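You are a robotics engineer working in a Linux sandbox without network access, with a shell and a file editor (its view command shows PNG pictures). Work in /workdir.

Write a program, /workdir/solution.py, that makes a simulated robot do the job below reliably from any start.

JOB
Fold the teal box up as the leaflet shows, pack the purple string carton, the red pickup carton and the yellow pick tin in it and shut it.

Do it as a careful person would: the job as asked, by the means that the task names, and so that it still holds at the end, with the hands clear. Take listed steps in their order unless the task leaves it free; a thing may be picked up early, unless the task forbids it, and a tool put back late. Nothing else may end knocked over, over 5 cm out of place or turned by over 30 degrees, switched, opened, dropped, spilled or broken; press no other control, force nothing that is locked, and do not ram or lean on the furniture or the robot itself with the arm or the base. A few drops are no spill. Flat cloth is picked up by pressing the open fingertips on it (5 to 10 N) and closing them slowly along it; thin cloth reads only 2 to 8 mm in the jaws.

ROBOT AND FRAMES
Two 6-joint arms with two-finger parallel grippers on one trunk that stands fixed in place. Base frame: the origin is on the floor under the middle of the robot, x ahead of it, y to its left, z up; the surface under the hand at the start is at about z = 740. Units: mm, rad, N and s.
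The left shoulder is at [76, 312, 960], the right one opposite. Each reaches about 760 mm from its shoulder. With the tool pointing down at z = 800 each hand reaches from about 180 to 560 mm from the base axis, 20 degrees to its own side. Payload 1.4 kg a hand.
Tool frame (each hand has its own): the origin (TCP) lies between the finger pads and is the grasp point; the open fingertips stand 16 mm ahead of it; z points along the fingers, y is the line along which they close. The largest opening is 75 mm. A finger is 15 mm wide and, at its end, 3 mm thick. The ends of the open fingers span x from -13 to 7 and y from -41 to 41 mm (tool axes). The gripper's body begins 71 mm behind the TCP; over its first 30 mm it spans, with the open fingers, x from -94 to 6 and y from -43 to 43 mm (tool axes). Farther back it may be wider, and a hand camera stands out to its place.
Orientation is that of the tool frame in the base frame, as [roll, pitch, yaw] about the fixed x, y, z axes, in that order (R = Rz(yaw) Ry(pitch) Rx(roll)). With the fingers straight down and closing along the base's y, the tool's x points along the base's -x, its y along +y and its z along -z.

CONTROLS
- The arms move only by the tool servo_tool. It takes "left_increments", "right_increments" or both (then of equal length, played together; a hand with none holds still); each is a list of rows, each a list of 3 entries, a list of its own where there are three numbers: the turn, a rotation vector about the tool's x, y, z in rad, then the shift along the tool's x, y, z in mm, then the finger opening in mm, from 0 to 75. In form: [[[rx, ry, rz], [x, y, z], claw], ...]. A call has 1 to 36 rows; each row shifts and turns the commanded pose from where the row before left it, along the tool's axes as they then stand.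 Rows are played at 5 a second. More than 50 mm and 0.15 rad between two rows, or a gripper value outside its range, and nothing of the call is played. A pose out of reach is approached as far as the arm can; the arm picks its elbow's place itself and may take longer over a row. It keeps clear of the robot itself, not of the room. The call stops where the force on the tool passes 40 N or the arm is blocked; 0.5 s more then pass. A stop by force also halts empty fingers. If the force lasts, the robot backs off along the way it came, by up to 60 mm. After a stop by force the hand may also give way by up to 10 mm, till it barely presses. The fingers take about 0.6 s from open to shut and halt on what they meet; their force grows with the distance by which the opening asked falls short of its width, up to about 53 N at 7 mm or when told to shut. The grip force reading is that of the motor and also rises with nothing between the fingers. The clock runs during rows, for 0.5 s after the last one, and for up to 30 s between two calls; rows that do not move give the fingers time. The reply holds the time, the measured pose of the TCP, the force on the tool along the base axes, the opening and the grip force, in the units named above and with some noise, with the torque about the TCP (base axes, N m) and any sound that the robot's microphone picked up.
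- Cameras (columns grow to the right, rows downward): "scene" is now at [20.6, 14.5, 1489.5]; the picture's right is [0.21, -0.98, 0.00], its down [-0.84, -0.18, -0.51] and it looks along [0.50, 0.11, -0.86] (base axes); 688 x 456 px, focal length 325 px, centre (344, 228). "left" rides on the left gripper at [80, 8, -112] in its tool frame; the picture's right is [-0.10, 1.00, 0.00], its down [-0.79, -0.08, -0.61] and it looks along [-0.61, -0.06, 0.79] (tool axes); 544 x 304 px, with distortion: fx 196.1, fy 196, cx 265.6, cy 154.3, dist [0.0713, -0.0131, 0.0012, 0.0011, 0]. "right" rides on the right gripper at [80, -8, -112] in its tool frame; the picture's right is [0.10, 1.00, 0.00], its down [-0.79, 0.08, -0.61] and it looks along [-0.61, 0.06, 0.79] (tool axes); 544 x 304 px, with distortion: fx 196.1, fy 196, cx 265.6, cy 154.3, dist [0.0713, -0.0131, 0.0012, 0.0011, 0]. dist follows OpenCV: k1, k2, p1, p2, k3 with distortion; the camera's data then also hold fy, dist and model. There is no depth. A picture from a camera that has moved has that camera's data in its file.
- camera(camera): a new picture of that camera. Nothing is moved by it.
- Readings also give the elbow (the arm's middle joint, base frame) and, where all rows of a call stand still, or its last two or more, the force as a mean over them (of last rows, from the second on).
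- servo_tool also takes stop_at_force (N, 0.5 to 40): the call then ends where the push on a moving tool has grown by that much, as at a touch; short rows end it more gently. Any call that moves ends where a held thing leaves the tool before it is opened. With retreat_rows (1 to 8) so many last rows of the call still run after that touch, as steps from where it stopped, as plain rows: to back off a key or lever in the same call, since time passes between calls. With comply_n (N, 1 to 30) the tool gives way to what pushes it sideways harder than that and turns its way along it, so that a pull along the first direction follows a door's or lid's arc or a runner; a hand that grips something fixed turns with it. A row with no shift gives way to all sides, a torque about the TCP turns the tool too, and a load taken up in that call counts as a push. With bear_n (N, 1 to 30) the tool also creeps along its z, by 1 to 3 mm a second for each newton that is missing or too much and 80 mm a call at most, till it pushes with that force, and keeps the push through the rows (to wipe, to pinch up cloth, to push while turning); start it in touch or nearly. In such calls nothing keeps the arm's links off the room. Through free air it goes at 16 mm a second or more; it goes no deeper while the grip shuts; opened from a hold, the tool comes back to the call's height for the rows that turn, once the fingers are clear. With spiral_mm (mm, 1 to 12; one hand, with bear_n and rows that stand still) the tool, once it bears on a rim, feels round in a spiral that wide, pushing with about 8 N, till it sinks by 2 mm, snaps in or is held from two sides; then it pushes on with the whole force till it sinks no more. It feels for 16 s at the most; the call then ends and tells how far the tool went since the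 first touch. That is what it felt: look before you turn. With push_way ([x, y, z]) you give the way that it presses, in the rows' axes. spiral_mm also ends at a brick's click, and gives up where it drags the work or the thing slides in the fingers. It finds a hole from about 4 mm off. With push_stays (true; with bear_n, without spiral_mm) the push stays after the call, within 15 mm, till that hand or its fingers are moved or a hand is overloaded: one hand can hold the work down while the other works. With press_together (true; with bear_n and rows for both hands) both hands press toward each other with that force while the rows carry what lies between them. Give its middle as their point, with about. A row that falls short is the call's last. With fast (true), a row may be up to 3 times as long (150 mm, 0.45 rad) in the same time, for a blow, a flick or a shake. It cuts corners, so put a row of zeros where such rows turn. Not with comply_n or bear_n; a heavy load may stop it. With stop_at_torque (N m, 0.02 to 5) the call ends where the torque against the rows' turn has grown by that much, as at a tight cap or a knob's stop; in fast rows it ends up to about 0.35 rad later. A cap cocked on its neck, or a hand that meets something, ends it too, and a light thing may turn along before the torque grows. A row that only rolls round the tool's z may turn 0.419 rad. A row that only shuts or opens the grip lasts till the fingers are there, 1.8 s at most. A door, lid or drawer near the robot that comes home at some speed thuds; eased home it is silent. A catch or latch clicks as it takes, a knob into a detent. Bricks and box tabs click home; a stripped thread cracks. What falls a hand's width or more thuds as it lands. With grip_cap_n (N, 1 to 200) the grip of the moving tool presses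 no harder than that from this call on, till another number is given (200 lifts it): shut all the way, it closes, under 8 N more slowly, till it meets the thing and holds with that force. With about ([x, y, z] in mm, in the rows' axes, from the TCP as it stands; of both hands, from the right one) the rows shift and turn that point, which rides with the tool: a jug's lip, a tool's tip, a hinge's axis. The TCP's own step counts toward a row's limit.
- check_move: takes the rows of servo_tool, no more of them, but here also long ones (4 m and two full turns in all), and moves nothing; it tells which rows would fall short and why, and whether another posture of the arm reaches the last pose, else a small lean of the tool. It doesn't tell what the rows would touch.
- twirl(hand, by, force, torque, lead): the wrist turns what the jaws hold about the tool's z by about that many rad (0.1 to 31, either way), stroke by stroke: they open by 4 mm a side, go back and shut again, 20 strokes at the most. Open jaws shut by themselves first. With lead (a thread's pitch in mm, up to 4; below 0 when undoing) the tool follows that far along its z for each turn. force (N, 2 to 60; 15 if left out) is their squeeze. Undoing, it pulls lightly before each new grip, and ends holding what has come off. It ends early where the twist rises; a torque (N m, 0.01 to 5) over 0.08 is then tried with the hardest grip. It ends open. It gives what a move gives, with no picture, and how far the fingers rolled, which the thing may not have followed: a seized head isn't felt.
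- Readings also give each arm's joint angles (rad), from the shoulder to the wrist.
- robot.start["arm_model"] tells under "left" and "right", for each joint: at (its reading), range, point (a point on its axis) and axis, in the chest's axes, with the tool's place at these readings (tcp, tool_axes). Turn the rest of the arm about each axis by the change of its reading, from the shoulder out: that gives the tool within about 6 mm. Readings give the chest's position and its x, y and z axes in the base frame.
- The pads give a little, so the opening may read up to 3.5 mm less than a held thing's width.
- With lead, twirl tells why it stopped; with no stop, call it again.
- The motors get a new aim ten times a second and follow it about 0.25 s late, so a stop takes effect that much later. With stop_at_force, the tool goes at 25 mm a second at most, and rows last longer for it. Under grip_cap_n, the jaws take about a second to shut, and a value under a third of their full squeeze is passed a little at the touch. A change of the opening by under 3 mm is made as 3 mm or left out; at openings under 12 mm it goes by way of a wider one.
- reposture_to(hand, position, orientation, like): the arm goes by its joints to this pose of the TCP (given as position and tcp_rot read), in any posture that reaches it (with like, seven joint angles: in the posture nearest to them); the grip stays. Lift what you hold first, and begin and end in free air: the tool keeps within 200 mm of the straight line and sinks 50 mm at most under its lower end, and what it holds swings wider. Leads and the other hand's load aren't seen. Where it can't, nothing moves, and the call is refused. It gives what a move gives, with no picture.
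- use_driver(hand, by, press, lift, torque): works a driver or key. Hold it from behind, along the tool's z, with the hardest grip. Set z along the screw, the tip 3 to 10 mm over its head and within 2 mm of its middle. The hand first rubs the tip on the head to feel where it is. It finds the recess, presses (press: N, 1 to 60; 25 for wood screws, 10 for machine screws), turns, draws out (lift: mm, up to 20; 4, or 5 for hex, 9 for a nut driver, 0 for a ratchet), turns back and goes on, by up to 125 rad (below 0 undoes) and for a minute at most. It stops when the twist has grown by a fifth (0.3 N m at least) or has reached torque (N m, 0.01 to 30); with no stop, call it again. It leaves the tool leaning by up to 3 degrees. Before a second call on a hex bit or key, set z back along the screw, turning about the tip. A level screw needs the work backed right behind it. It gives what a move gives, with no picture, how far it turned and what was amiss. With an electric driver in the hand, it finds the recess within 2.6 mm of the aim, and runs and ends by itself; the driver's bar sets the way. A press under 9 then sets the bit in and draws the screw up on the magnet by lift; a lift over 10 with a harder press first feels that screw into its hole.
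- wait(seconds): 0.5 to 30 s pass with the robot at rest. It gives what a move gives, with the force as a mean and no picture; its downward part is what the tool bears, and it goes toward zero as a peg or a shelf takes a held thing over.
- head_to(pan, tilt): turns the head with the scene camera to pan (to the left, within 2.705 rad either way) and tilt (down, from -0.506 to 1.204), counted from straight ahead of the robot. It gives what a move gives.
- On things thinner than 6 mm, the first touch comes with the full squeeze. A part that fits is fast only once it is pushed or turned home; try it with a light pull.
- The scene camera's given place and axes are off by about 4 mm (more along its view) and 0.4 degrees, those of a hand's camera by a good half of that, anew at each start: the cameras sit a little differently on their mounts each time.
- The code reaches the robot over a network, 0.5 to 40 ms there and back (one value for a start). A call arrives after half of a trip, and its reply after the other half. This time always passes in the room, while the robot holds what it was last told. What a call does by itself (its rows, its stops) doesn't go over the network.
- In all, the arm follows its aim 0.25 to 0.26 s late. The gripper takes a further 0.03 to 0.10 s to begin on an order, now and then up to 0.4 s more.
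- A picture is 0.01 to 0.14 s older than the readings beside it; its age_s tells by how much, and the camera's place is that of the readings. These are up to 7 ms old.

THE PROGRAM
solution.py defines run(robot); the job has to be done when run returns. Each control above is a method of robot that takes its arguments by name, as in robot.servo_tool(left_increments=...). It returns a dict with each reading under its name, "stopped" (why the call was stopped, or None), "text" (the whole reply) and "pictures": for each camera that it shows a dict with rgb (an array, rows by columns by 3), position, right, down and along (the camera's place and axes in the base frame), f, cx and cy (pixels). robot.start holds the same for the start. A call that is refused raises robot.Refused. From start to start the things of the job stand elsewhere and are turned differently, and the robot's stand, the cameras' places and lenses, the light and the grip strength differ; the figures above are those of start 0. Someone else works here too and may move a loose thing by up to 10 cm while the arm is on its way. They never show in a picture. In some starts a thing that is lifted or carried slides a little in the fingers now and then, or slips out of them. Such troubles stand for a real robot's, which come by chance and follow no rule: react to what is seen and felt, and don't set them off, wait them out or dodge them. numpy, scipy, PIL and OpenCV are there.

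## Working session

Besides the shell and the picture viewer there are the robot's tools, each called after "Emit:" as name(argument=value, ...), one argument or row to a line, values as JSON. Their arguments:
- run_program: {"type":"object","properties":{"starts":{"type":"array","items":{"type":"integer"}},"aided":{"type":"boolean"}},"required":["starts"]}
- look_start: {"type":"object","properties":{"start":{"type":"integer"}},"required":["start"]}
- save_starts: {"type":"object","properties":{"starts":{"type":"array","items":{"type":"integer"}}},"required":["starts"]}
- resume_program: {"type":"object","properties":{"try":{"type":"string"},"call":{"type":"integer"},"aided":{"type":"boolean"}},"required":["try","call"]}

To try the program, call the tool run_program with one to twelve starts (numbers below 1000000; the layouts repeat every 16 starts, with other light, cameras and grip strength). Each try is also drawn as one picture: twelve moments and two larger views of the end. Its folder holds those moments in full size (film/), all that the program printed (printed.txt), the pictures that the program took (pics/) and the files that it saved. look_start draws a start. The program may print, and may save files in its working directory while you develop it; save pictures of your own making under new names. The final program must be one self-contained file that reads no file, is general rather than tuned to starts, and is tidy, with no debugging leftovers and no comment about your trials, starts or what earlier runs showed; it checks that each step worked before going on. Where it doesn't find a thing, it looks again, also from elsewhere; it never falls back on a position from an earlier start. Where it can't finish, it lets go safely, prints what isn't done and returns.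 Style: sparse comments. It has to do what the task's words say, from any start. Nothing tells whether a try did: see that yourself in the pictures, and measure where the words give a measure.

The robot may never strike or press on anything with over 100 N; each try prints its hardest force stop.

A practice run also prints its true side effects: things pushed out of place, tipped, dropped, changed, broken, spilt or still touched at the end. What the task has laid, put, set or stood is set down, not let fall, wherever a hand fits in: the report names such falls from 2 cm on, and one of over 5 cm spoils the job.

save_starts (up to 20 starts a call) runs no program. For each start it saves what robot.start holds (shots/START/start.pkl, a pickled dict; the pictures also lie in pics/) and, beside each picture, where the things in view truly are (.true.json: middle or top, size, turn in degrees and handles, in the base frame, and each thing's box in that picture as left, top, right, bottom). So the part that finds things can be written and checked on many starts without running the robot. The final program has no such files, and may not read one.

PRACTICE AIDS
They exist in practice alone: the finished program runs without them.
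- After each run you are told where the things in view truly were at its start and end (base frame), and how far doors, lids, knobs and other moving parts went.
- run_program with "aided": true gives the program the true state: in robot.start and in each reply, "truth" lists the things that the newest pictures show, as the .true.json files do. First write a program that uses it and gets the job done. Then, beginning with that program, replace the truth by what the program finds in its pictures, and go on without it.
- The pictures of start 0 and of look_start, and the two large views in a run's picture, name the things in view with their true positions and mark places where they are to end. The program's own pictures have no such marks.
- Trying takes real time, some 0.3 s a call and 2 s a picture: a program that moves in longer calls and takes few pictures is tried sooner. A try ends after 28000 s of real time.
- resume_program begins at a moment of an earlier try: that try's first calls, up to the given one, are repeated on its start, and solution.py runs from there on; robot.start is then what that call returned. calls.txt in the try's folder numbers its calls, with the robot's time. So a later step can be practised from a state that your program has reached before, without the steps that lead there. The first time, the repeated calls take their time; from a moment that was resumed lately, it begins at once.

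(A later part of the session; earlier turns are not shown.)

Emit:
run_program(
  starts=[117,118,119,120,121,122,123,124,125,126,131,132],
)

```text
start 117: the program ran to its end; ended at 980 s after 377 calls; force stops 0; side effects: none; picture: runs/099_start117/film.png
truly, at the start (base frame, mm): teal box middle [392.0, -227.0, 741.0], turned -180.0 degrees; purple string carton middle [423.0, 123.0, 750.0], turned -4.0 degrees; teal box inside top [392.0, -228.0, 743.0], turned -180.0 degrees; red pickup carton middle [362.0, 28.0, 753.0], turned 9.0 degrees; yellow pick tin middle [598.0, 87.0, 749.0], turned -66.0 degrees; teal box right front ear middle [264.0, -109.0, 741.0], turned to -0.0 degrees (shut 90.0, open 0.0); teal box right side middle [264.0, -227.0, 741.0], turned to 0.0 degrees (shut 90.0, open 0.0); teal box front wall middle [392.0, -108.0, 741.0], turned to -0.0 degrees (shut 90.0, open 0.0); teal box wall top middle [392.0, -78.0, 741.0], turned to -0.0 degrees (shut 90.0, open 0.0); teal box inner wall middle [392.0, -49.0, 741.0], turned to -0.0 degrees (shut 90.0, open 0.0); caddy middle [450.0, 290.0, 756.0], turned -90.0 degrees; teal box right back ear middle [264.0, -344.0, 741.0], turned to 0.0 degrees (shut 90.0, open 0.0); teal box left front ear middle [520.0, -109.0, 741.0], turned to -0.0 degrees (shut 90.0, open 0.0); teal box back wall middle [392.0, -345.0, 741.0], turned to -0.0 degrees (shut 90.0, open 0.0); teal box left side middle [520.0, -226.0, 741.0], turned to 0.0 degrees (shut 90.0, open 0.0)
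truly, at the end (base frame, mm): teal box middle [425.0, -107.0, 741.0], turned 177.0 degrees; purple string carton middle [421.0, -158.0, 753.0], turned -3.0 degrees; teal box inside top [425.0, -109.0, 743.0], turned 177.0 degrees; red pickup carton middle [466.0, -78.0, 756.0], turned -4.0 degrees; yellow pick tin middle [372.0, -81.0, 752.0], turned -3.0 degrees; teal box right back ear middle [348.0, -192.0, 768.0], turned to 89.4 degrees (shut 90.0, open 0.0); caddy middle [450.0, 290.0, 756.0], turned -90.0 degrees; teal box back wall middle [420.0, -200.0, 768.0], turned to 87.5 degrees (shut 90.0, open 0.0)
truly, parts that move: teal box right front ear turns from 90 (shut) to 0 (open) degrees: -0 at the start, -26 to 149.7 on the way, 89.6 at the end; teal box right side turns from 90 (shut) to 0 (open) degrees: 0 at the start, -4 to 146.9 on the way, 89.3 at the end; teal box front wall turns from 90 (shut) to 0 (open) degrees: -0 at the start, -2.2 to 90.6 on the way, 89.5 at the end; teal box wall top turns from 90 (shut) to 0 (open) degrees: -0 at the start, -0 to 98 on the way, 81.9 at the end; teal box inner wall turns from 90 (shut) to 0 (open) degrees: -0 at the start, -0 to 110.8 on the way, 97.2 at the end; teal box right back ear turns from 90 (shut) to 0 (open) degrees: 0 at the start, -26.3 to 148.6 on the way, 89.4 at the end; teal box left front ear turns from 90 (shut) to 0 (open) degrees: -0 at the start, -36.6 to 150.2 on the way, 89.6 at the end; teal box back wall turns from 90 (shut) to 0 (open) degrees: -0 at the start, -2.9 to 90.5 on the way, 87.5 at the end
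The box is folded, packed and shut.

start 118: the program ran to its end; ended at 948 s after 360 calls; force stops 0; side effects: none; picture: runs/099_start118/film.png
truly, at the start (base frame, mm): teal box middle [343.0, -217.0, 741.0], turned -172.0 degrees; purple string carton middle [590.0, 100.0, 750.0], turned -137.0 degrees; teal box inside top [343.0, -219.0, 743.0], turned -172.0 degrees; red pickup carton middle [430.0, 142.0, 753.0], turned 91.0 degrees; yellow pick tin middle [475.0, 29.0, 749.0], turned 32.0 degrees; teal box front wall middle [327.0, -100.0, 741.0], turned to -0.0 degrees (shut 90.0, open 0.0); teal box wall top middle [323.0, -70.0, 741.0], turned to -0.0 degrees (shut 90.0, open 0.0); teal box right front ear middle [200.0, -118.0, 741.0], turned to -0.0 degrees (shut 90.0, open 0.0); teal box right side middle [216.0, -234.0, 741.0], turned to 0.0 degrees (shut 90.0, open 0.0); teal box inner wall middle [319.0, -41.0, 741.0], turned to -0.0 degrees (shut 90.0, open 0.0); caddy middle [400.0, 340.0, 756.0], turned -90.0 degrees; teal box left front ear middle [454.0, -84.0, 741.0], turned to -0.0 degrees (shut 90.0, open 0.0); teal box left side middle [470.0, -200.0, 741.0], turned to 0.0 degrees (shut 90.0, open 0.0); teal box back wall middle [358.0, -335.0, 741.0], turned to -0.0 degrees (shut 90.0, open 0.0); teal box right back ear middle [231.0, -351.0, 741.0], turned to 0.0 degrees (shut 90.0, open 0.0); teal box left back ear middle [485.0, -317.0, 741.0], turned to 0.0 degrees (shut 90.0, open 0.0)
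truly, at the end (base frame, mm): teal box middle [425.0, -120.0, 741.0], turned 176.0 degrees; red pickup carton middle [465.0, -97.0, 756.0], turned 175.0 degrees; yellow pick tin middle [385.0, -94.0, 752.0], turned -4.0 degrees; caddy middle [400.0, 340.0, 756.0], turned -90.0 degrees; teal box back wall middle [418.0, -212.0, 768.0], turned to 87.6 degrees (shut 90.0, open 0.0)
truly, parts that move: teal box front wall turns from 90 (shut) to 0 (open) degrees: -0 at the start, -1.3 to 90.5 on the way, 89.5 at the end; teal box wall top turns from 90 (shut) to 0 (open) degrees: -0 at the start, -0 to 97.3 on the way, 86 at the end; teal box right front ear turns from 90 (shut) to 0 (open) degrees: -0 at the start, -27.8 to 149.2 on the way, 89.6 at the end; teal box right side turns from 90 (shut) to 0 (open) degrees: 0 at the start, -6.1 to 147.9 on the way, 89.8 at the end; teal box inner wall turns from 90 (shut) to 0 (open) degrees: -0 at the start, -1.5 to 110 on the way, 93.2 at the end; teal box left front ear turns from 90 (shut) to 0 (open) degrees: -0 at the start, -34.9 to 149.5 on the way, 89.6 at the end; teal box left side turns from 90 (shut) to 0 (open) degrees: 0 at the start, 0 to 149.7 on the way, 89.9 at the end; teal box back wall turns from 90 (shut) to 0 (open) degrees: -0 at the start, -1.9 to 90.5 on the way, 87.6 at the end
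The box is folded, packed and shut.

start 119: the program ran to its end; ended at 879 s after 340 calls; force stops 0; side effects: none; picture: runs/099_start119/film.png
truly, at the start (base frame, mm): teal box middle [412.0, -72.0, 741.0], turned 179.0 degrees; purple string carton middle [459.0, 192.0, 750.0], turned 60.0 degrees; teal box inside top [412.0, -74.0, 743.0], turned 179.0 degrees; red pickup carton middle [355.0, 230.0, 753.0], turned 75.0 degrees; yellow pick tin middle [587.0, 154.0, 749.0], turned -84.0 degrees; teal box right side middle [283.0, -71.0, 741.0], turned to 0.0 degrees (shut 90.0, open 0.0); teal box right back ear middle [283.0, -188.0, 741.0], turned to 0.0 degrees (shut 90.0, open 0.0); teal box inner wall middle [413.0, 106.0, 741.0], turned to -0.0 degrees (shut 90.0, open 0.0); teal box back wall middle [411.0, -190.0, 741.0], turned to -0.0 degrees (shut 90.0, open 0.0); teal box right front ear middle [285.0, 47.0, 741.0], turned to -0.0 degrees (shut 90.0, open 0.0); teal box wall top middle [413.0, 76.0, 741.0], turned to -0.0 degrees (shut 90.0, open 0.0); teal box front wall middle [413.0, 46.0, 741.0], turned to -0.0 degrees (shut 90.0, open 0.0); teal box left side middle [540.0, -73.0, 741.0], turned to 0.0 degrees (shut 90.0, open 0.0); teal box right lid wing middle [292.0, -306.0, 741.0], turned to 0.0 degrees (shut 90.0, open 0.0); teal box lid middle [410.0, -303.0, 741.0], turned to 0.0 degrees (shut 90.0, open 0.0); teal box left back ear middle [539.0, -190.0, 741.0], turned to 0.0 degrees (shut 90.0, open 0.0)
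truly, at the end (base frame, mm): yellow pick tin middle [376.0, -92.0, 752.0], turned -5.0 degrees; caddy middle [450.0, 440.0, 756.0], turned -90.0 degrees; teal box right back ear middle [347.0, -199.0, 768.0], turned to 89.5 degrees (shut 90.0, open 0.0); teal box back wall middle [419.0, -209.0, 768.0], turned to 87.6 degrees (shut 90.0, open 0.0)
truly, parts that move: teal box right side turns from 90 (shut) to 0 (open) degrees: 0 at the start, -4 to 147.8 on the way, 89.9 at the end; teal box right back ear turns from 90 (shut) to 0 (open) degrees: 0 at the start, -27.8 to 148.8 on the way, 89.5 at the end; teal box inner wall turns from 90 (shut) to 0 (open) degrees: -0 at the start, -0 to 109.1 on the way, 90.1 at the end; teal box back wall turns from 90 (shut) to 0 (open) degrees: -0 at the start, -2.3 to 90.5 on the way, 87.6 at the end; teal box right front ear turns from 90 (shut) to 0 (open) degrees: -0 at the start, -27.8 to 149 on the way, 89.6 at the end; teal box wall top turns from 90 (shut) to 0 (open) degrees: -0 at the start, -0 to 98.3 on the way, 89.1 at the end; teal box front wall turns from 90 (shut) to 0 (open) degrees: -0 at the start, -1.2 to 90.7 on the way, 89.5 at the end; teal box left side turns from 90 (shut) to 0 (open) degrees: 0 at the start, 0 to 149.9 on the way, 90.1 at the end
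The box is folded, packed and shut.

start 120: the program ran to its end; ended at 1005 s after 394 calls; force stops 0; side effects: none; picture: runs/099_start120/film.png
truly, at the start (base frame, mm): teal box middle [491.0, -193.0, 741.0], turned -165.0 degrees; purple string carton middle [517.0, 121.0, 750.0], turned -96.0 degrees; teal box inside top [492.0, -195.0, 743.0], turned -165.0 degrees; red pickup carton middle [403.0, 125.0, 753.0], turned -91.0 degrees; yellow pick tin middle [664.0, 6.0, 749.0], turned 178.0 degrees; teal box right side middle [368.0, -227.0, 741.0], turned to 0.0 degrees (shut 90.0, open 0.0); teal box right front ear middle [337.0, -114.0, 741.0], turned to -0.0 degrees (shut 90.0, open 0.0); teal box right back ear middle [399.0, -341.0, 741.0], turned to 0.0 degrees (shut 90.0, open 0.0); teal box inner wall middle [444.0, -22.0, 741.0], turned to -0.0 degrees (shut 90.0, open 0.0); teal box front wall middle [460.0, -79.0, 741.0], turned to -0.0 degrees (shut 90.0, open 0.0); teal box wall top middle [452.0, -50.0, 741.0], turned to -0.0 degrees (shut 90.0, open 0.0); teal box back wall middle [523.0, -307.0, 741.0], turned to -0.0 degrees (shut 90.0, open 0.0); teal box right lid wing middle [440.0, -451.0, 741.0], turned to 0.0 degrees (shut 90.0, open 0.0); teal box left side middle [615.0, -159.0, 741.0], turned to 0.0 degrees (shut 90.0, open 0.0); teal box lid middle [553.0, -416.0, 741.0], turned to 0.0 degrees (shut 90.0, open 0.0); teal box left front ear middle [583.0, -46.0, 741.0], turned to -0.0 degrees (shut 90.0, open 0.0)
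truly, at the end (base frame, mm): teal box middle [427.0, -120.0, 741.0], turned 176.0 degrees; purple string carton middle [419.0, -169.0, 753.0], turned -4.0 degrees; teal box inside top [427.0, -121.0, 743.0], turned 176.0 degrees; red pickup carton middle [465.0, -95.0, 756.0], turned -4.0 degrees; yellow pick tin middle [378.0, -92.0, 752.0], turned 175.0 degrees; teal box right back ear middle [349.0, -203.0, 768.0], turned to 89.8 degrees (shut 90.0, open 0.0); teal box back wall middle [421.0, -211.0, 768.0], turned to 90.3 degrees (shut 90.0, open 0.0); caddy middle [550.0, 340.0, 756.0], turned -90.0 degrees
truly, parts that move: teal box right side turns from 90 (shut) to 0 (open) degrees: 0 at the start, -3.9 to 147.3 on the way, 89.4 at the end; teal box right front ear turns from 90 (shut) to 0 (open) degrees: -0 at the start, -27 to 149.6 on the way, 89.6 at the end; teal box right back ear turns from 90 (shut) to 0 (open) degrees: 0 at the start, -27.3 to 148.6 on the way, 89.8 at the end; teal box inner wall turns from 90 (shut) to 0 (open) degrees: -0 at the start, -0 to 104.5 on the way, 90.8 at the end; teal box front wall turns from 90 (shut) to 0 (open) degrees: -0 at the start, -0.2 to 90.6 on the way, 89.5 at the end; teal box wall top turns from 90 (shut) to 0 (open) degrees: -0 at the start, -0 to 97.8 on the way, 88.4 at the end; teal box back wall turns from 90 (shut) to 0 (open) degrees: -0 at the start, -1.5 to 90.5 on the way, 90.3 at the end; teal box right lid wing turns from 90 (shut) to 0 (open) degrees: 0 at the start, 0 to 153.2 on the way, 90.9 at the end
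Setback while trying to pack the red pickup carton: the red pickup carton is not where it was.
Setback while trying to pack the yellow pick tin: the yellow pick tin does not lie well inside.
The box is folded, packed and shut.

start 121: the program ran to its end; ended at 886 s after 345 calls; force stops 0; side effects: none; picture: runs/099_start121/film.png
truly, at the start (base frame, mm): teal box middle [497.0, -84.0, 741.0], turned 176.0 degrees; purple string carton middle [506.0, 246.0, 750.0], turned -82.0 degrees; teal box inside top [497.0, -86.0, 743.0], turned 176.0 degrees; red pickup carton middle [345.0, 164.0, 753.0], turned -68.0 degrees; yellow pick tin middle [597.0, 203.0, 749.0], turned 107.0 degrees; teal box right side middle [369.0, -76.0, 741.0], turned to 0.0 degrees (shut 90.0, open 0.0); teal box right back ear middle [362.0, -194.0, 741.0], turned to 0.0 degrees (shut 90.0, open 0.0); teal box right front ear middle [377.0, 41.0, 741.0], turned to -0.0 degrees (shut 90.0, open 0.0); teal box back wall middle [490.0, -203.0, 741.0], turned to -0.0 degrees (shut 90.0, open 0.0); teal box right lid wing middle [365.0, -311.0, 741.0], turned to 0.0 degrees (shut 90.0, open 0.0); teal box inner wall middle [508.0, 93.0, 741.0], turned to -0.0 degrees (shut 90.0, open 0.0); teal box wall top middle [507.0, 63.0, 741.0], turned to -0.0 degrees (shut 90.0, open 0.0); teal box front wall middle [505.0, 34.0, 741.0], turned to -0.0 degrees (shut 90.0, open 0.0); teal box lid middle [483.0, -315.0, 741.0], turned to 0.0 degrees (shut 90.0, open 0.0); caddy middle [500.0, 440.0, 756.0], turned -90.0 degrees; teal box left side middle [625.0, -92.0, 741.0], turned to 0.0 degrees (shut 90.0, open 0.0)
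truly, at the end (base frame, mm): purple string carton middle [419.0, -166.0, 753.0], turned -4.0 degrees; yellow pick tin middle [378.0, -89.0, 752.0], turned 176.0 degrees; caddy middle [500.0, 440.0, 756.0], turned -90.0 degrees; teal box right back ear middle [348.0, -199.0, 768.0], turned to 89.5 degrees (shut 90.0, open 0.0); teal box back wall middle [420.0, -208.0, 768.0], turned to 87.6 degrees (shut 90.0, open 0.0)
truly, parts that move: teal box right side turns from 90 (shut) to 0 (open) degrees: 0 at the start, -4.2 to 147.3 on the way, 89.5 at the end; teal box right back ear turns from 90 (shut) to 0 (open) degrees: 0 at the start, -29.7 to 149.2 on the way, 89.5 at the end; teal box right front ear turns from 90 (shut) to 0 (open) degrees: -0 at the start, -29.7 to 149.2 on the way, 89.6 at the end; teal box back wall turns from 90 (shut) to 0 (open) degrees: -0 at the start, -1.9 to 90.5 on the way, 87.6 at the end; teal box right lid wing turns from 90 (shut) to 0 (open) degrees: 0 at the start, 0 to 152.7 on the way, 90.6 at the end; teal box inner wall turns from 90 (shut) to 0 (open) degrees: -0 at the start, -0 to 109.3 on the way, 90.9 at the end; teal box wall top turns from 90 (shut) to 0 (open) degrees: -0 at the start, -0 to 97.9 on the way, 88.4 at the end; teal box front wall turns from 90 (shut) to 0 (open) degrees: -0 at the start, -1.3 to 90.6 on the way, 89.5 at the end
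The box is folded, packed and shut.

start 122: the program ran to its end; ended at 891 s after 345 calls; force stops 0; side effects: none; picture: runs/099_start122/film.png
truly, at the start (base frame, mm): teal box middle [467.0, -91.0, 741.0], turned 157.0 degrees; purple string carton middle [458.0, 285.0, 750.0], turned 90.0 degrees; teal box inside top [466.0, -92.0, 743.0], turned 157.0 degrees; red pickup carton middle [363.0, 221.0, 753.0], turned -100.0 degrees; yellow pick tin middle [609.0, 233.0, 749.0], turned 47.0 degrees; teal box right side middle [349.0, -40.0, 741.0], turned to 0.0 degrees (shut 90.0, open 0.0); teal box right back ear middle [303.0, -148.0, 741.0], turned to 0.0 degrees (shut 90.0, open 0.0); teal box back wall middle [420.0, -199.0, 741.0], turned to -0.0 degrees (shut 90.0, open 0.0); teal box right front ear middle [395.0, 68.0, 741.0], turned to -0.0 degrees (shut 90.0, open 0.0); teal box right lid wing middle [266.0, -260.0, 741.0], turned to 0.0 degrees (shut 90.0, open 0.0); teal box front wall middle [513.0, 18.0, 741.0], turned to -0.0 degrees (shut 90.0, open 0.0); teal box lid middle [376.0, -303.0, 741.0], turned to -0.0 degrees (shut 90.0, open 0.0); teal box wall top middle [525.0, 46.0, 741.0], turned to -0.0 degrees (shut 90.0, open 0.0); teal box left side middle [585.0, -141.0, 741.0], turned to 0.0 degrees (shut 90.0, open 0.0); teal box inner wall middle [537.0, 73.0, 741.0], turned to -0.0 degrees (shut 90.0, open 0.0); teal box left back ear middle [538.0, -249.0, 741.0], turned to 0.0 degrees (shut 90.0, open 0.0)
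truly, at the end (base frame, mm): yellow pick tin middle [381.0, -92.0, 752.0], turned -4.0 degrees; caddy middle [500.0, 490.0, 756.0], turned -90.0 degrees; teal box back wall middle [417.0, -212.0, 768.0], turned to 89.9 degrees (shut 90.0, open 0.0)
truly, parts that move: teal box right side turns from 90 (shut) to 0 (open) degrees: 0 at the start, -4.1 to 147.1 on the way, 89.5 at the end; teal box right back ear turns from 90 (shut) to 0 (open) degrees: 0 at the start, -28.9 to 148.6 on the way, 89.6 at the end; teal box back wall turns from 90 (shut) to 0 (open) degrees: -0 at the start, -1.9 to 90.5 on the way, 89.9 at the end; teal box right front ear turns from 90 (shut) to 0 (open) degrees: -0 at the start, -28.9 to 149 on the way, 89.6 at the end; teal box right lid wing turns from 90 (shut) to 0 (open) degrees: 0 at the start, -2.3 to 152.2 on the way, 90.3 at the end; teal box front wall turns from 90 (shut) to 0 (open) degrees: -0 at the start, -1.7 to 90.7 on the way, 89.5 at the end; teal box lid turns from 90 (shut) to 0 (open) degrees: -0 at the start, -1.2 to 92.1 on the way, 92.1 at the end; teal box wall top turns from 90 (shut) to 0 (open) degrees: -0 at the start, -0 to 97.2 on the way, 86.9 at the end
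The box is folded, packed and shut.

start 123: the program ran to its end; ended at 944 s after 358 calls; force stops 0; side effects: none; picture: runs/099_start123/film.png
truly, at the start (base frame, mm): teal box middle [463.0, -275.0, 741.0], turned 178.0 degrees; purple string carton middle [480.0, 65.0, 750.0], turned 57.0 degrees; teal box inside top [463.0, -277.0, 743.0], turned 178.0 degrees; red pickup carton middle [326.0, 52.0, 753.0], turned 90.0 degrees; yellow pick tin middle [589.0, -2.0, 749.0], turned 166.0 degrees; teal box right side middle [335.0, -270.0, 741.0], turned to 0.0 degrees (shut 90.0, open 0.0); teal box right front ear middle [340.0, -152.0, 741.0], turned to -0.0 degrees (shut 90.0, open 0.0); teal box front wall middle [468.0, -157.0, 741.0], turned to -0.0 degrees (shut 90.0, open 0.0); teal box wall top middle [469.0, -127.0, 741.0], turned to -0.0 degrees (shut 90.0, open 0.0); teal box right back ear middle [330.0, -387.0, 741.0], turned to 0.0 degrees (shut 90.0, open 0.0); caddy middle [450.0, 290.0, 756.0], turned -90.0 degrees; teal box inner wall middle [470.0, -98.0, 741.0], turned to -0.0 degrees (shut 90.0, open 0.0); teal box back wall middle [458.0, -393.0, 741.0], turned to -0.0 degrees (shut 90.0, open 0.0); teal box left side middle [591.0, -280.0, 741.0], turned to 0.0 degrees (shut 90.0, open 0.0); teal box left front ear middle [595.0, -163.0, 741.0], turned to -0.0 degrees (shut 90.0, open 0.0); teal box right lid wing middle [335.0, -505.0, 741.0], turned to 0.0 degrees (shut 90.0, open 0.0)
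truly, at the end (base frame, mm): yellow pick tin middle [378.0, -83.0, 752.0], turned 175.0 degrees; caddy middle [450.0, 290.0, 756.0], turned -90.0 degrees; teal box back wall middle [420.0, -204.0, 768.0], turned to 87.6 degrees (shut 90.0, open 0.0)
truly, parts that move: teal box right side turns from 90 (shut) to 0 (open) degrees: 0 at the start, -5.4 to 147.9 on the way, 89.8 at the end; teal box right front ear turns from 90 (shut) to 0 (open) degrees: -0 at the start, -27.8 to 149.4 on the way, 89.6 at the end; teal box front wall turns from 90 (shut) to 0 (open) degrees: -0 at the start, -2.3 to 90.6 on the way, 89.5 at the end; teal box wall top turns from 90 (shut) to 0 (open) degrees: -0 at the start, -0 to 97.9 on the way, 88.8 at the end; teal box right back ear turns from 90 (shut) to 0 (open) degrees: 0 at the start, -27.8 to 149.3 on the way, 89.5 at the end; teal box inner wall turns from 90 (shut) to 0 (open) degrees: -0 at the start, -0 to 109.1 on the way, 90.4 at the end; teal box back wall turns from 90 (shut) to 0 (open) degrees: -0 at the start, -2.7 to 90.5 on the way, 87.6 at the end; teal box left side turns from 90 (shut) to 0 (open) degrees: 0 at the start, 0 to 149.9 on the way, 90 at the end
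The box is folded, packed and shut.

start 124: the program ran to its end; ended at 845 s after 327 calls; force stops 0; side effects: none; picture: runs/099_start124/film.png
truly, at the start (base frame, mm): teal box middle [385.0, -103.0, 741.0], turned 175.0 degrees; purple string carton middle [433.0, 239.0, 750.0], turned 83.0 degrees; teal box inside top [384.0, -105.0, 743.0], turned 175.0 degrees; red pickup carton middle [308.0, 204.0, 753.0], turned 78.0 degrees; yellow pick tin middle [551.0, 213.0, 749.0], turned -179.0 degrees; teal box right side middle [257.0, -93.0, 741.0], turned to 0.0 degrees (shut 90.0, open 0.0); teal box right front ear middle [266.0, 24.0, 741.0], turned to -0.0 degrees (shut 90.0, open 0.0); teal box front wall middle [394.0, 15.0, 741.0], turned to -0.0 degrees (shut 90.0, open 0.0); teal box wall top middle [397.0, 45.0, 741.0], turned to -0.0 degrees (shut 90.0, open 0.0); teal box right back ear middle [248.0, -210.0, 741.0], turned to 0.0 degrees (shut 90.0, open 0.0); teal box inner wall middle [399.0, 74.0, 741.0], turned to -0.0 degrees (shut 90.0, open 0.0); teal box back wall middle [375.0, -221.0, 741.0], turned to -0.0 degrees (shut 90.0, open 0.0); teal box left side middle [512.0, -113.0, 741.0], turned to 0.0 degrees (shut 90.0, open 0.0); teal box left front ear middle [522.0, 4.0, 741.0], turned to -0.0 degrees (shut 90.0, open 0.0); teal box right lid wing middle [248.0, -328.0, 741.0], turned to 0.0 degrees (shut 90.0, open 0.0); teal box left back ear middle [503.0, -230.0, 741.0], turned to 0.0 degrees (shut 90.0, open 0.0)
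truly, at the end (base frame, mm): yellow pick tin middle [380.0, -95.0, 752.0], turned 176.0 degrees; caddy middle [450.0, 440.0, 756.0], turned -90.0 degrees; teal box back wall middle [421.0, -213.0, 768.0], turned to 87.7 degrees (shut 90.0, open 0.0)
truly, parts that move: teal box right side turns from 90 (shut) to 0 (open) degrees: 0 at the start, -4.3 to 147.4 on the way, 90 at the end; teal box right front ear turns from 90 (shut) to 0 (open) degrees: -0 at the start, -30.2 to 148.6 on the way, 89.6 at the end; teal box front wall turns from 90 (shut) to 0 (open) degrees: -0 at the start, -1.1 to 90.6 on the way, 89.5 at the end; teal box wall top turns from 90 (shut) to 0 (open) degrees: -0 at the start, -0 to 98.2 on the way, 88.4 at the end; teal box right back ear turns from 90 (shut) to 0 (open) degrees: 0 at the start, -30.1 to 149.3 on the way, 89.5 at the end; teal box inner wall turns from 90 (shut) to 0 (open) degrees: -0 at the start, -1.9 to 110.9 on the way, 90.8 at the end; teal box back wall turns from 90 (shut) to 0 (open) degrees: -0 at the start, -1.9 to 90.5 on the way, 87.7 at the end; teal box left side turns from 90 (shut) to 0 (open) degrees: 0 at the start, 0 to 150 on the way, 90.2 at the end
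The box is folded, packed and shut.

start 125: the program ran to its end; ended at 867 s after 334 calls; force stops 0; side effects: none; picture: runs/099_start125/film.png
truly, at the start (base frame, mm): teal box middle [426.0, -109.0, 741.0], turned 176.0 degrees; purple string carton middle [493.0, 240.0, 750.0], turned 107.0 degrees; teal box inside top [426.0, -111.0, 743.0], turned 176.0 degrees; red pickup carton middle [368.0, 161.0, 753.0], turned 169.0 degrees; yellow pick tin middle [606.0, 185.0, 749.0], turned 130.0 degrees; teal box right side middle [298.0, -100.0, 741.0], turned to 0.0 degrees (shut 90.0, open 0.0); teal box right front ear middle [307.0, 17.0, 741.0], turned to -0.0 degrees (shut 90.0, open 0.0); teal box right back ear middle [291.0, -218.0, 741.0], turned to 0.0 degrees (shut 90.0, open 0.0); teal box front wall middle [435.0, 9.0, 741.0], turned to -0.0 degrees (shut 90.0, open 0.0); teal box wall top middle [437.0, 39.0, 741.0], turned to -0.0 degrees (shut 90.0, open 0.0); teal box back wall middle [418.0, -227.0, 741.0], turned to -0.0 degrees (shut 90.0, open 0.0); teal box inner wall middle [439.0, 68.0, 741.0], turned to -0.0 degrees (shut 90.0, open 0.0); teal box right lid wing middle [293.0, -335.0, 741.0], turned to 0.0 degrees (shut 90.0, open 0.0); caddy middle [450.0, 440.0, 756.0], turned -90.0 degrees; teal box left side middle [554.0, -118.0, 741.0], turned to 0.0 degrees (shut 90.0, open 0.0); teal box lid middle [410.0, -340.0, 741.0], turned to 0.0 degrees (shut 90.0, open 0.0)
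truly, at the end (base frame, mm): purple string carton middle [417.0, -169.0, 753.0], turned 176.0 degrees; yellow pick tin middle [376.0, -92.0, 752.0], turned 176.0 degrees; caddy middle [450.0, 440.0, 756.0], turned -90.0 degrees; teal box right back ear middle [349.0, -202.0, 768.0], turned to 89.6 degrees (shut 90.0, open 0.0); teal box back wall middle [421.0, -209.0, 768.0], turned to 90.0 degrees (shut 90.0, open 0.0)
truly, parts that move: teal box right side turns from 90 (shut) to 0 (open) degrees: 0 at the start, -6 to 147.3 on the way, 89.4 at the end; teal box right front ear turns from 90 (shut) to 0 (open) degrees: -0 at the start, -26.9 to 148.7 on the way, 89.6 at the end; teal box right back ear turns from 90 (shut) to 0 (open) degrees: 0 at the start, -27.3 to 149.5 on the way, 89.6 at the end; teal box front wall turns from 90 (shut) to 0 (open) degrees: -0 at the start, -1.4 to 90.6 on the way, 89.5 at the end; teal box wall top turns from 90 (shut) to 0 (open) degrees: -0 at the start, -0 to 97.8 on the way, 85.3 at the end; teal box back wall turns from 90 (shut) to 0 (open) degrees: -0 at the start, -2.6 to 90.5 on the way, 90 at the end; teal box inner wall turns from 90 (shut) to 0 (open) degrees: -0 at the start, -0 to 109.5 on the way, 93.9 at the end; teal box right lid wing turns from 90 (shut) to 0 (open) degrees: 0 at the start, 0 to 152 on the way, 90.1 at the end
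The box is folded, packed and shut.

start 126: the program ran to its end; ended at 895 s after 338 calls; force stops 0; side effects: none; picture: runs/099_start126/film.png
truly, at the start (base frame, mm): teal box middle [467.0, -186.0, 741.0], turned 176.0 degrees; purple string carton middle [396.0, 158.0, 750.0], turned -78.0 degrees; teal box inside top [467.0, -187.0, 743.0], turned 176.0 degrees; red pickup carton middle [311.0, 123.0, 753.0], turned -86.0 degrees; yellow pick tin middle [525.0, 174.0, 749.0], turned 151.0 degrees; teal box right side middle [339.0, -176.0, 741.0], turned to 0.0 degrees (shut 90.0, open 0.0); teal box right front ear middle [348.0, -59.0, 741.0], turned to -0.0 degrees (shut 90.0, open 0.0); teal box right back ear middle [331.0, -294.0, 741.0], turned to 0.0 degrees (shut 90.0, open 0.0); teal box front wall middle [476.0, -68.0, 741.0], turned to -0.0 degrees (shut 90.0, open 0.0); teal box wall top middle [478.0, -38.0, 741.0], turned to -0.0 degrees (shut 90.0, open 0.0); teal box inner wall middle [480.0, -9.0, 741.0], turned to -0.0 degrees (shut 90.0, open 0.0); teal box back wall middle [458.0, -304.0, 741.0], turned to -0.0 degrees (shut 90.0, open 0.0); teal box right lid wing middle [332.0, -411.0, 741.0], turned to 0.0 degrees (shut 90.0, open 0.0); teal box left side middle [595.0, -195.0, 741.0], turned to 0.0 degrees (shut 90.0, open 0.0); teal box left front ear middle [603.0, -78.0, 741.0], turned to -0.0 degrees (shut 90.0, open 0.0); teal box lid middle [450.0, -416.0, 741.0], turned to 0.0 degrees (shut 90.0, open 0.0)
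truly, at the end (base frame, mm): teal box middle [426.0, -105.0, 741.0], turned 178.0 degrees; purple string carton middle [418.0, -158.0, 753.0], turned -3.0 degrees; yellow pick tin middle [377.0, -82.0, 752.0], turned 177.0 degrees; caddy middle [450.0, 390.0, 756.0], turned -90.0 degrees; teal box back wall middle [422.0, -198.0, 768.0], turned to 87.6 degrees (shut 90.0, open 0.0)
truly, parts that move: teal box right side turns from 90 (shut) to 0 (open) degrees: 0 at the start, -4.1 to 147.2 on the way, 89.6 at the end; teal box right front ear turns from 90 (shut) to 0 (open) degrees: -0 at the start, -26.7 to 148.3 on the way, 89.6 at the end; teal box right back ear turns from 90 (shut) to 0 (open) degrees: 0 at the start, -27.1 to 149.9 on the way, 89.5 at the end; teal box front wall turns from 90 (shut) to 0 (open) degrees: -0 at the start, -1.3 to 90.6 on the way, 89.5 at the end; teal box wall top turns from 90 (shut) to 0 (open) degrees: -0 at the start, -0 to 97.3 on the way, 89.6 at the end; teal box inner wall turns from 90 (shut) to 0 (open) degrees: -0 at the start, -0 to 108.8 on the way, 89.6 at the end; teal box back wall turns from 90 (shut) to 0 (open) degrees: -0 at the start, -1.6 to 90.5 on the way, 87.6 at the end; teal box right lid wing turns from 90 (shut) to 0 (open) degrees: 0 at the start, 0 to 153 on the way, 90.8 at the end
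The box is folded, packed and shut.

start 131: the program ran to its end; ended at 902 s after 370 calls; force stops 0; side effects: none; picture: runs/099_start131/film.png
truly, at the start (base frame, mm): teal box middle [361.0, -186.0, 741.0], turned 174.0 degrees; purple string carton middle [429.0, 146.0, 750.0], turned 104.0 degrees; teal box inside top [361.0, -188.0, 743.0], turned 174.0 degrees; red pickup carton middle [255.0, 42.0, 753.0], turned 66.0 degrees; yellow pick tin middle [274.0, 173.0, 749.0], turned 62.0 degrees; teal box inner wall middle [380.0, -9.0, 741.0], turned to -0.0 degrees (shut 90.0, open 0.0); teal box wall top middle [377.0, -39.0, 741.0], turned to -0.0 degrees (shut 90.0, open 0.0); teal box right side middle [234.0, -173.0, 741.0], turned to 0.0 degrees (shut 90.0, open 0.0); teal box front wall middle [373.0, -68.0, 741.0], turned to -0.0 degrees (shut 90.0, open 0.0); teal box right front ear middle [246.0, -56.0, 741.0], turned to -0.0 degrees (shut 90.0, open 0.0); teal box right back ear middle [222.0, -290.0, 741.0], turned to 0.0 degrees (shut 90.0, open 0.0); teal box back wall middle [349.0, -304.0, 741.0], turned to -0.0 degrees (shut 90.0, open 0.0); teal box left side middle [489.0, -199.0, 741.0], turned to 0.0 degrees (shut 90.0, open 0.0); teal box left front ear middle [501.0, -82.0, 741.0], turned to -0.0 degrees (shut 90.0, open 0.0); caddy middle [400.0, 340.0, 756.0], turned -90.0 degrees; teal box left back ear middle [476.0, -316.0, 741.0], turned to 0.0 degrees (shut 90.0, open 0.0)
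truly, at the end (base frame, mm): teal box middle [408.0, -115.0, 741.0], turned 159.0 degrees; purple string carton middle [386.0, -163.0, 753.0], turned 159.0 degrees; teal box inside top [408.0, -116.0, 743.0], turned 159.0 degrees; red pickup carton middle [454.0, -103.0, 756.0], turned 160.0 degrees; yellow pick tin middle [366.0, -73.0, 752.0], turned 161.0 degrees; teal box lid flap middle [302.0, -392.0, 854.0], turned to 66.6 degrees (shut 90.0, open 0.0); teal box lid middle [330.0, -321.0, 793.0], turned to 12.3 degrees (shut 90.0, open 0.0); teal box left lid wing middle [422.0, -350.0, 813.0], turned to 90.7 degrees (shut 90.0, open 0.0); teal box right lid wing middle [242.0, -280.0, 813.0], turned to 91.1 degrees (shut 90.0, open 0.0); caddy middle [400.0, 340.0, 756.0], turned -90.0 degrees; teal box back wall middle [366.0, -224.0, 748.0], turned to 14.3 degrees (shut 90.0, open 0.0); teal box left back ear middle [444.0, -224.0, 768.0], turned to 87.1 degrees (shut 90.0, open 0.0); teal box right back ear middle [309.0, -172.0, 768.0], turned to 87.4 degrees (shut 90.0, open 0.0)
truly, parts that move: teal box inner wall turns from 90 (shut) to 0 (open) degrees: -0 at the start, -0 to 109.1 on the way, 89 at the end; teal box wall top turns from 90 (shut) to 0 (open) degrees: -0 at the start, -0 to 97.8 on the way, 90.2 at the end; teal box right side turns from 90 (shut) to 0 (open) degrees: 0 at the start, -5 to 146.5 on the way, 89.6 at the end; teal box front wall turns from 90 (shut) to 0 (open) degrees: -0 at the start, -0.6 to 90.6 on the way, 89.5 at the end; teal box right front ear turns from 90 (shut) to 0 (open) degrees: -0 at the start, -24.5 to 149 on the way, 89.6 at the end; teal box right back ear turns from 90 (shut) to 0 (open) degrees: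 0 at the start, -24.8 to 149.6 on the way, 87.4 at the end; teal box back wall turns from 90 (shut) to 0 (open) degrees: -0 at the start, -1.6 to 90.5 on the way, 14.3 at the end; teal box left side turns from 90 (shut) to 0 (open) degrees: 0 at the start, 0 to 149.4 on the way, 89.7 at the end
Setback while trying to pack the red pickup carton: a pose was out of reach.
Setback while trying to pack the yellow pick tin: the yellow pick tin is not to be seen.
Setback while trying to pack the yellow pick tin: the yellow pick tin is not to be seen.
Setback while trying to pack the yellow pick tin: the yellow pick tin is not to be seen.
Setback while trying to pack the yellow pick tin: the yellow pick tin is not to be seen.
Setback while trying to pack the yellow pick tin: the yellow pick tin is not to be seen.
Not done: pack the yellow pick tin; shut the lid

start 132: the program ran to its end; ended at 958 s after 366 calls; force stops 0; side effects: none; picture: runs/099_start132/film.png
truly, at the start (base frame, mm): teal box middle [490.0, -215.0, 741.0], turned 159.0 degrees; purple string carton middle [501.0, 70.0, 750.0], turned 39.0 degrees; teal box inside top [490.0, -217.0, 743.0], turned 159.0 degrees; red pickup carton middle [354.0, 7.0, 753.0], turned -75.0 degrees; yellow pick tin middle [645.0, 39.0, 749.0], turned 64.0 degrees; teal box right side middle [371.0, -169.0, 741.0], turned to 0.0 degrees (shut 90.0, open 0.0); teal box right back ear middle [328.0, -278.0, 741.0], turned to 0.0 degrees (shut 90.0, open 0.0); teal box right front ear middle [413.0, -59.0, 741.0], turned to -0.0 degrees (shut 90.0, open 0.0); teal box back wall middle [447.0, -325.0, 741.0], turned to -0.0 degrees (shut 90.0, open 0.0); teal box front wall middle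 [533.0, -105.0, 741.0], turned to -0.0 degrees (shut 90.0, open 0.0); teal box wall top middle [544.0, -77.0, 741.0], turned to -0.0 degrees (shut 90.0, open 0.0); teal box right lid wing middle [295.0, -391.0, 741.0], turned to 0.0 degrees (shut 90.0, open 0.0); teal box inner wall middle [555.0, -50.0, 741.0], turned to -0.0 degrees (shut 90.0, open 0.0); teal box lid middle [406.0, -431.0, 741.0], turned to 0.0 degrees (shut 90.0, open 0.0); teal box left side middle [610.0, -262.0, 741.0], turned to 0.0 degrees (shut 90.0, open 0.0); caddy middle [500.0, 290.0, 756.0], turned -90.0 degrees
truly, at the end (base frame, mm): yellow pick tin middle [377.0, -101.0, 752.0], turned 86.0 degrees; caddy middle [500.0, 290.0, 756.0], turned -90.0 degrees
truly, parts that move: teal box right side turns from 90 (shut) to 0 (open) degrees: 0 at the start, -4.3 to 147.3 on the way, 89.7 at the end; teal box right back ear turns from 90 (shut) to 0 (open) degrees: 0 at the start, -27.6 to 149.1 on the way, 90 at the end; teal box right front ear turns from 90 (shut) to 0 (open) degrees: -0 at the start, -27.2 to 149.2 on the way, 89.6 at the end; teal box back wall turns from 90 (shut) to 0 (open) degrees: -0 at the start, -1.9 to 90.5 on the way, 90.5 at the end; teal box front wall turns from 90 (shut) to 0 (open) degrees: -0 at the start, -1.3 to 90.6 on the way, 89.5 at the end; teal box wall top turns from 90 (shut) to 0 (open) degrees: -0 at the start, -0 to 98.2 on the way, 89.3 at the end; teal box right lid wing turns from 90 (shut) to 0 (open) degrees: 0 at the start, 0 to 152 on the way, 90.2 at the end; teal box inner wall turns from 90 (shut) to 0 (open) degrees: -0 at the start, -0 to 111.9 on the way, 90 at the end
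The box is folded, packed and shut.
```

```bash
cd /workdir; ls runs/099_start131 runs/099_start131/pics | head -150; cat runs/099_start131/printed.txt
```

```text
runs/099_start131:
calls.txt
film
film.png
pics
printed.txt
solution.py

runs/099_start131/pics:
000_left.json
000_left.png
000_right.json
000_right.png
000_scene.json
000_scene.png
005_scene.json
005_scene.png
007_right.json
007_right.png
010_right.json
010_right.png
013_right.json
013_right.png
015_right.json
015_right.png
018_right.json
018_right.png
020_right.json
020_right.png
023_scene.json
023_scene.png
035_scene.json
035_scene.png
047_scene.json
047_scene.png
050_right.json
050_right.png
053_right.json
053_right.png
055_right.json
055_right.png
058_scene.json
058_scene.png
061_left.json
061_left.png
063_left.json
063_left.png
067_left.json
067_left.png
069_left.json
069_left.png
072_left.json
072_left.png
076_left.json
076_left.png
080_left.json
080_left.png
082_left.json
082_left.png
085_scene.json
085_scene.png
092_scene.json
092_scene.png
094_scene.json
094_scene.png
096_scene.json
096_scene.png
098_scene.json
098_scene.png
108_scene.json
108_scene.png
110_scene.json
110_scene.png
114_scene.json
114_scene.png
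118_scene.json
118_scene.png
119_right.json
119_right.png
122_scene.json
122_scene.png
130_scene.json
130_scene.png
131_right.json
131_right.png
135_scene.json
135_scene.png
139_scene.json
139_scene.png
143_scene.json
143_scene.png
144_right.json
144_right.png
147_scene.json
147_scene.png
155_scene.json
155_scene.png
156_right.json
156_right.png
165_scene.json
165_scene.png
166_right.json
166_right.png
169_scene.json
169_scene.png
177_scene.json
177_scene.png
178_right.json
178_right.png
187_scene.json
187_scene.png
188_right.json
188_right.png
197_scene.json
197_scene.png
198_right.json
198_right.png
242_scene.json
242_scene.png
248_scene.json
248_scene.png
253_scene.json
253_scene.png
259_scene.json
259_scene.png
264_scene.json
264_scene.png
266_scene.json
266_scene.png
275_scene.json
275_scene.png
277_scene.json
277_scene.png
284_scene.json
284_scene.png
285_right.json
285_right.png
288_scene.json
288_scene.png
290_scene.json
290_scene.png
297_scene.json
297_scene.png
298_right.json
298_right.png
301_scene.json
301_scene.png
308_scene.json
308_scene.png
309_right.json
Setback while trying to pack the red pickup carton: a pose was out of reach.
Setback while trying to pack the yellow pick tin: the yellow pick tin is not to be seen.
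Setback while trying to pack the yellow pick tin: the yellow pick tin is not to be seen.
Setback while trying to pack the yellow pick tin: the yellow pick tin is not to be seen.
Setback while trying to pack the yellow pick tin: the yellow pick tin is not to be seen.
Setback while trying to pack the yellow pick tin: the yellow pick tin is not to be seen.
Not done: pack the yellow pick tin; shut the lid
```

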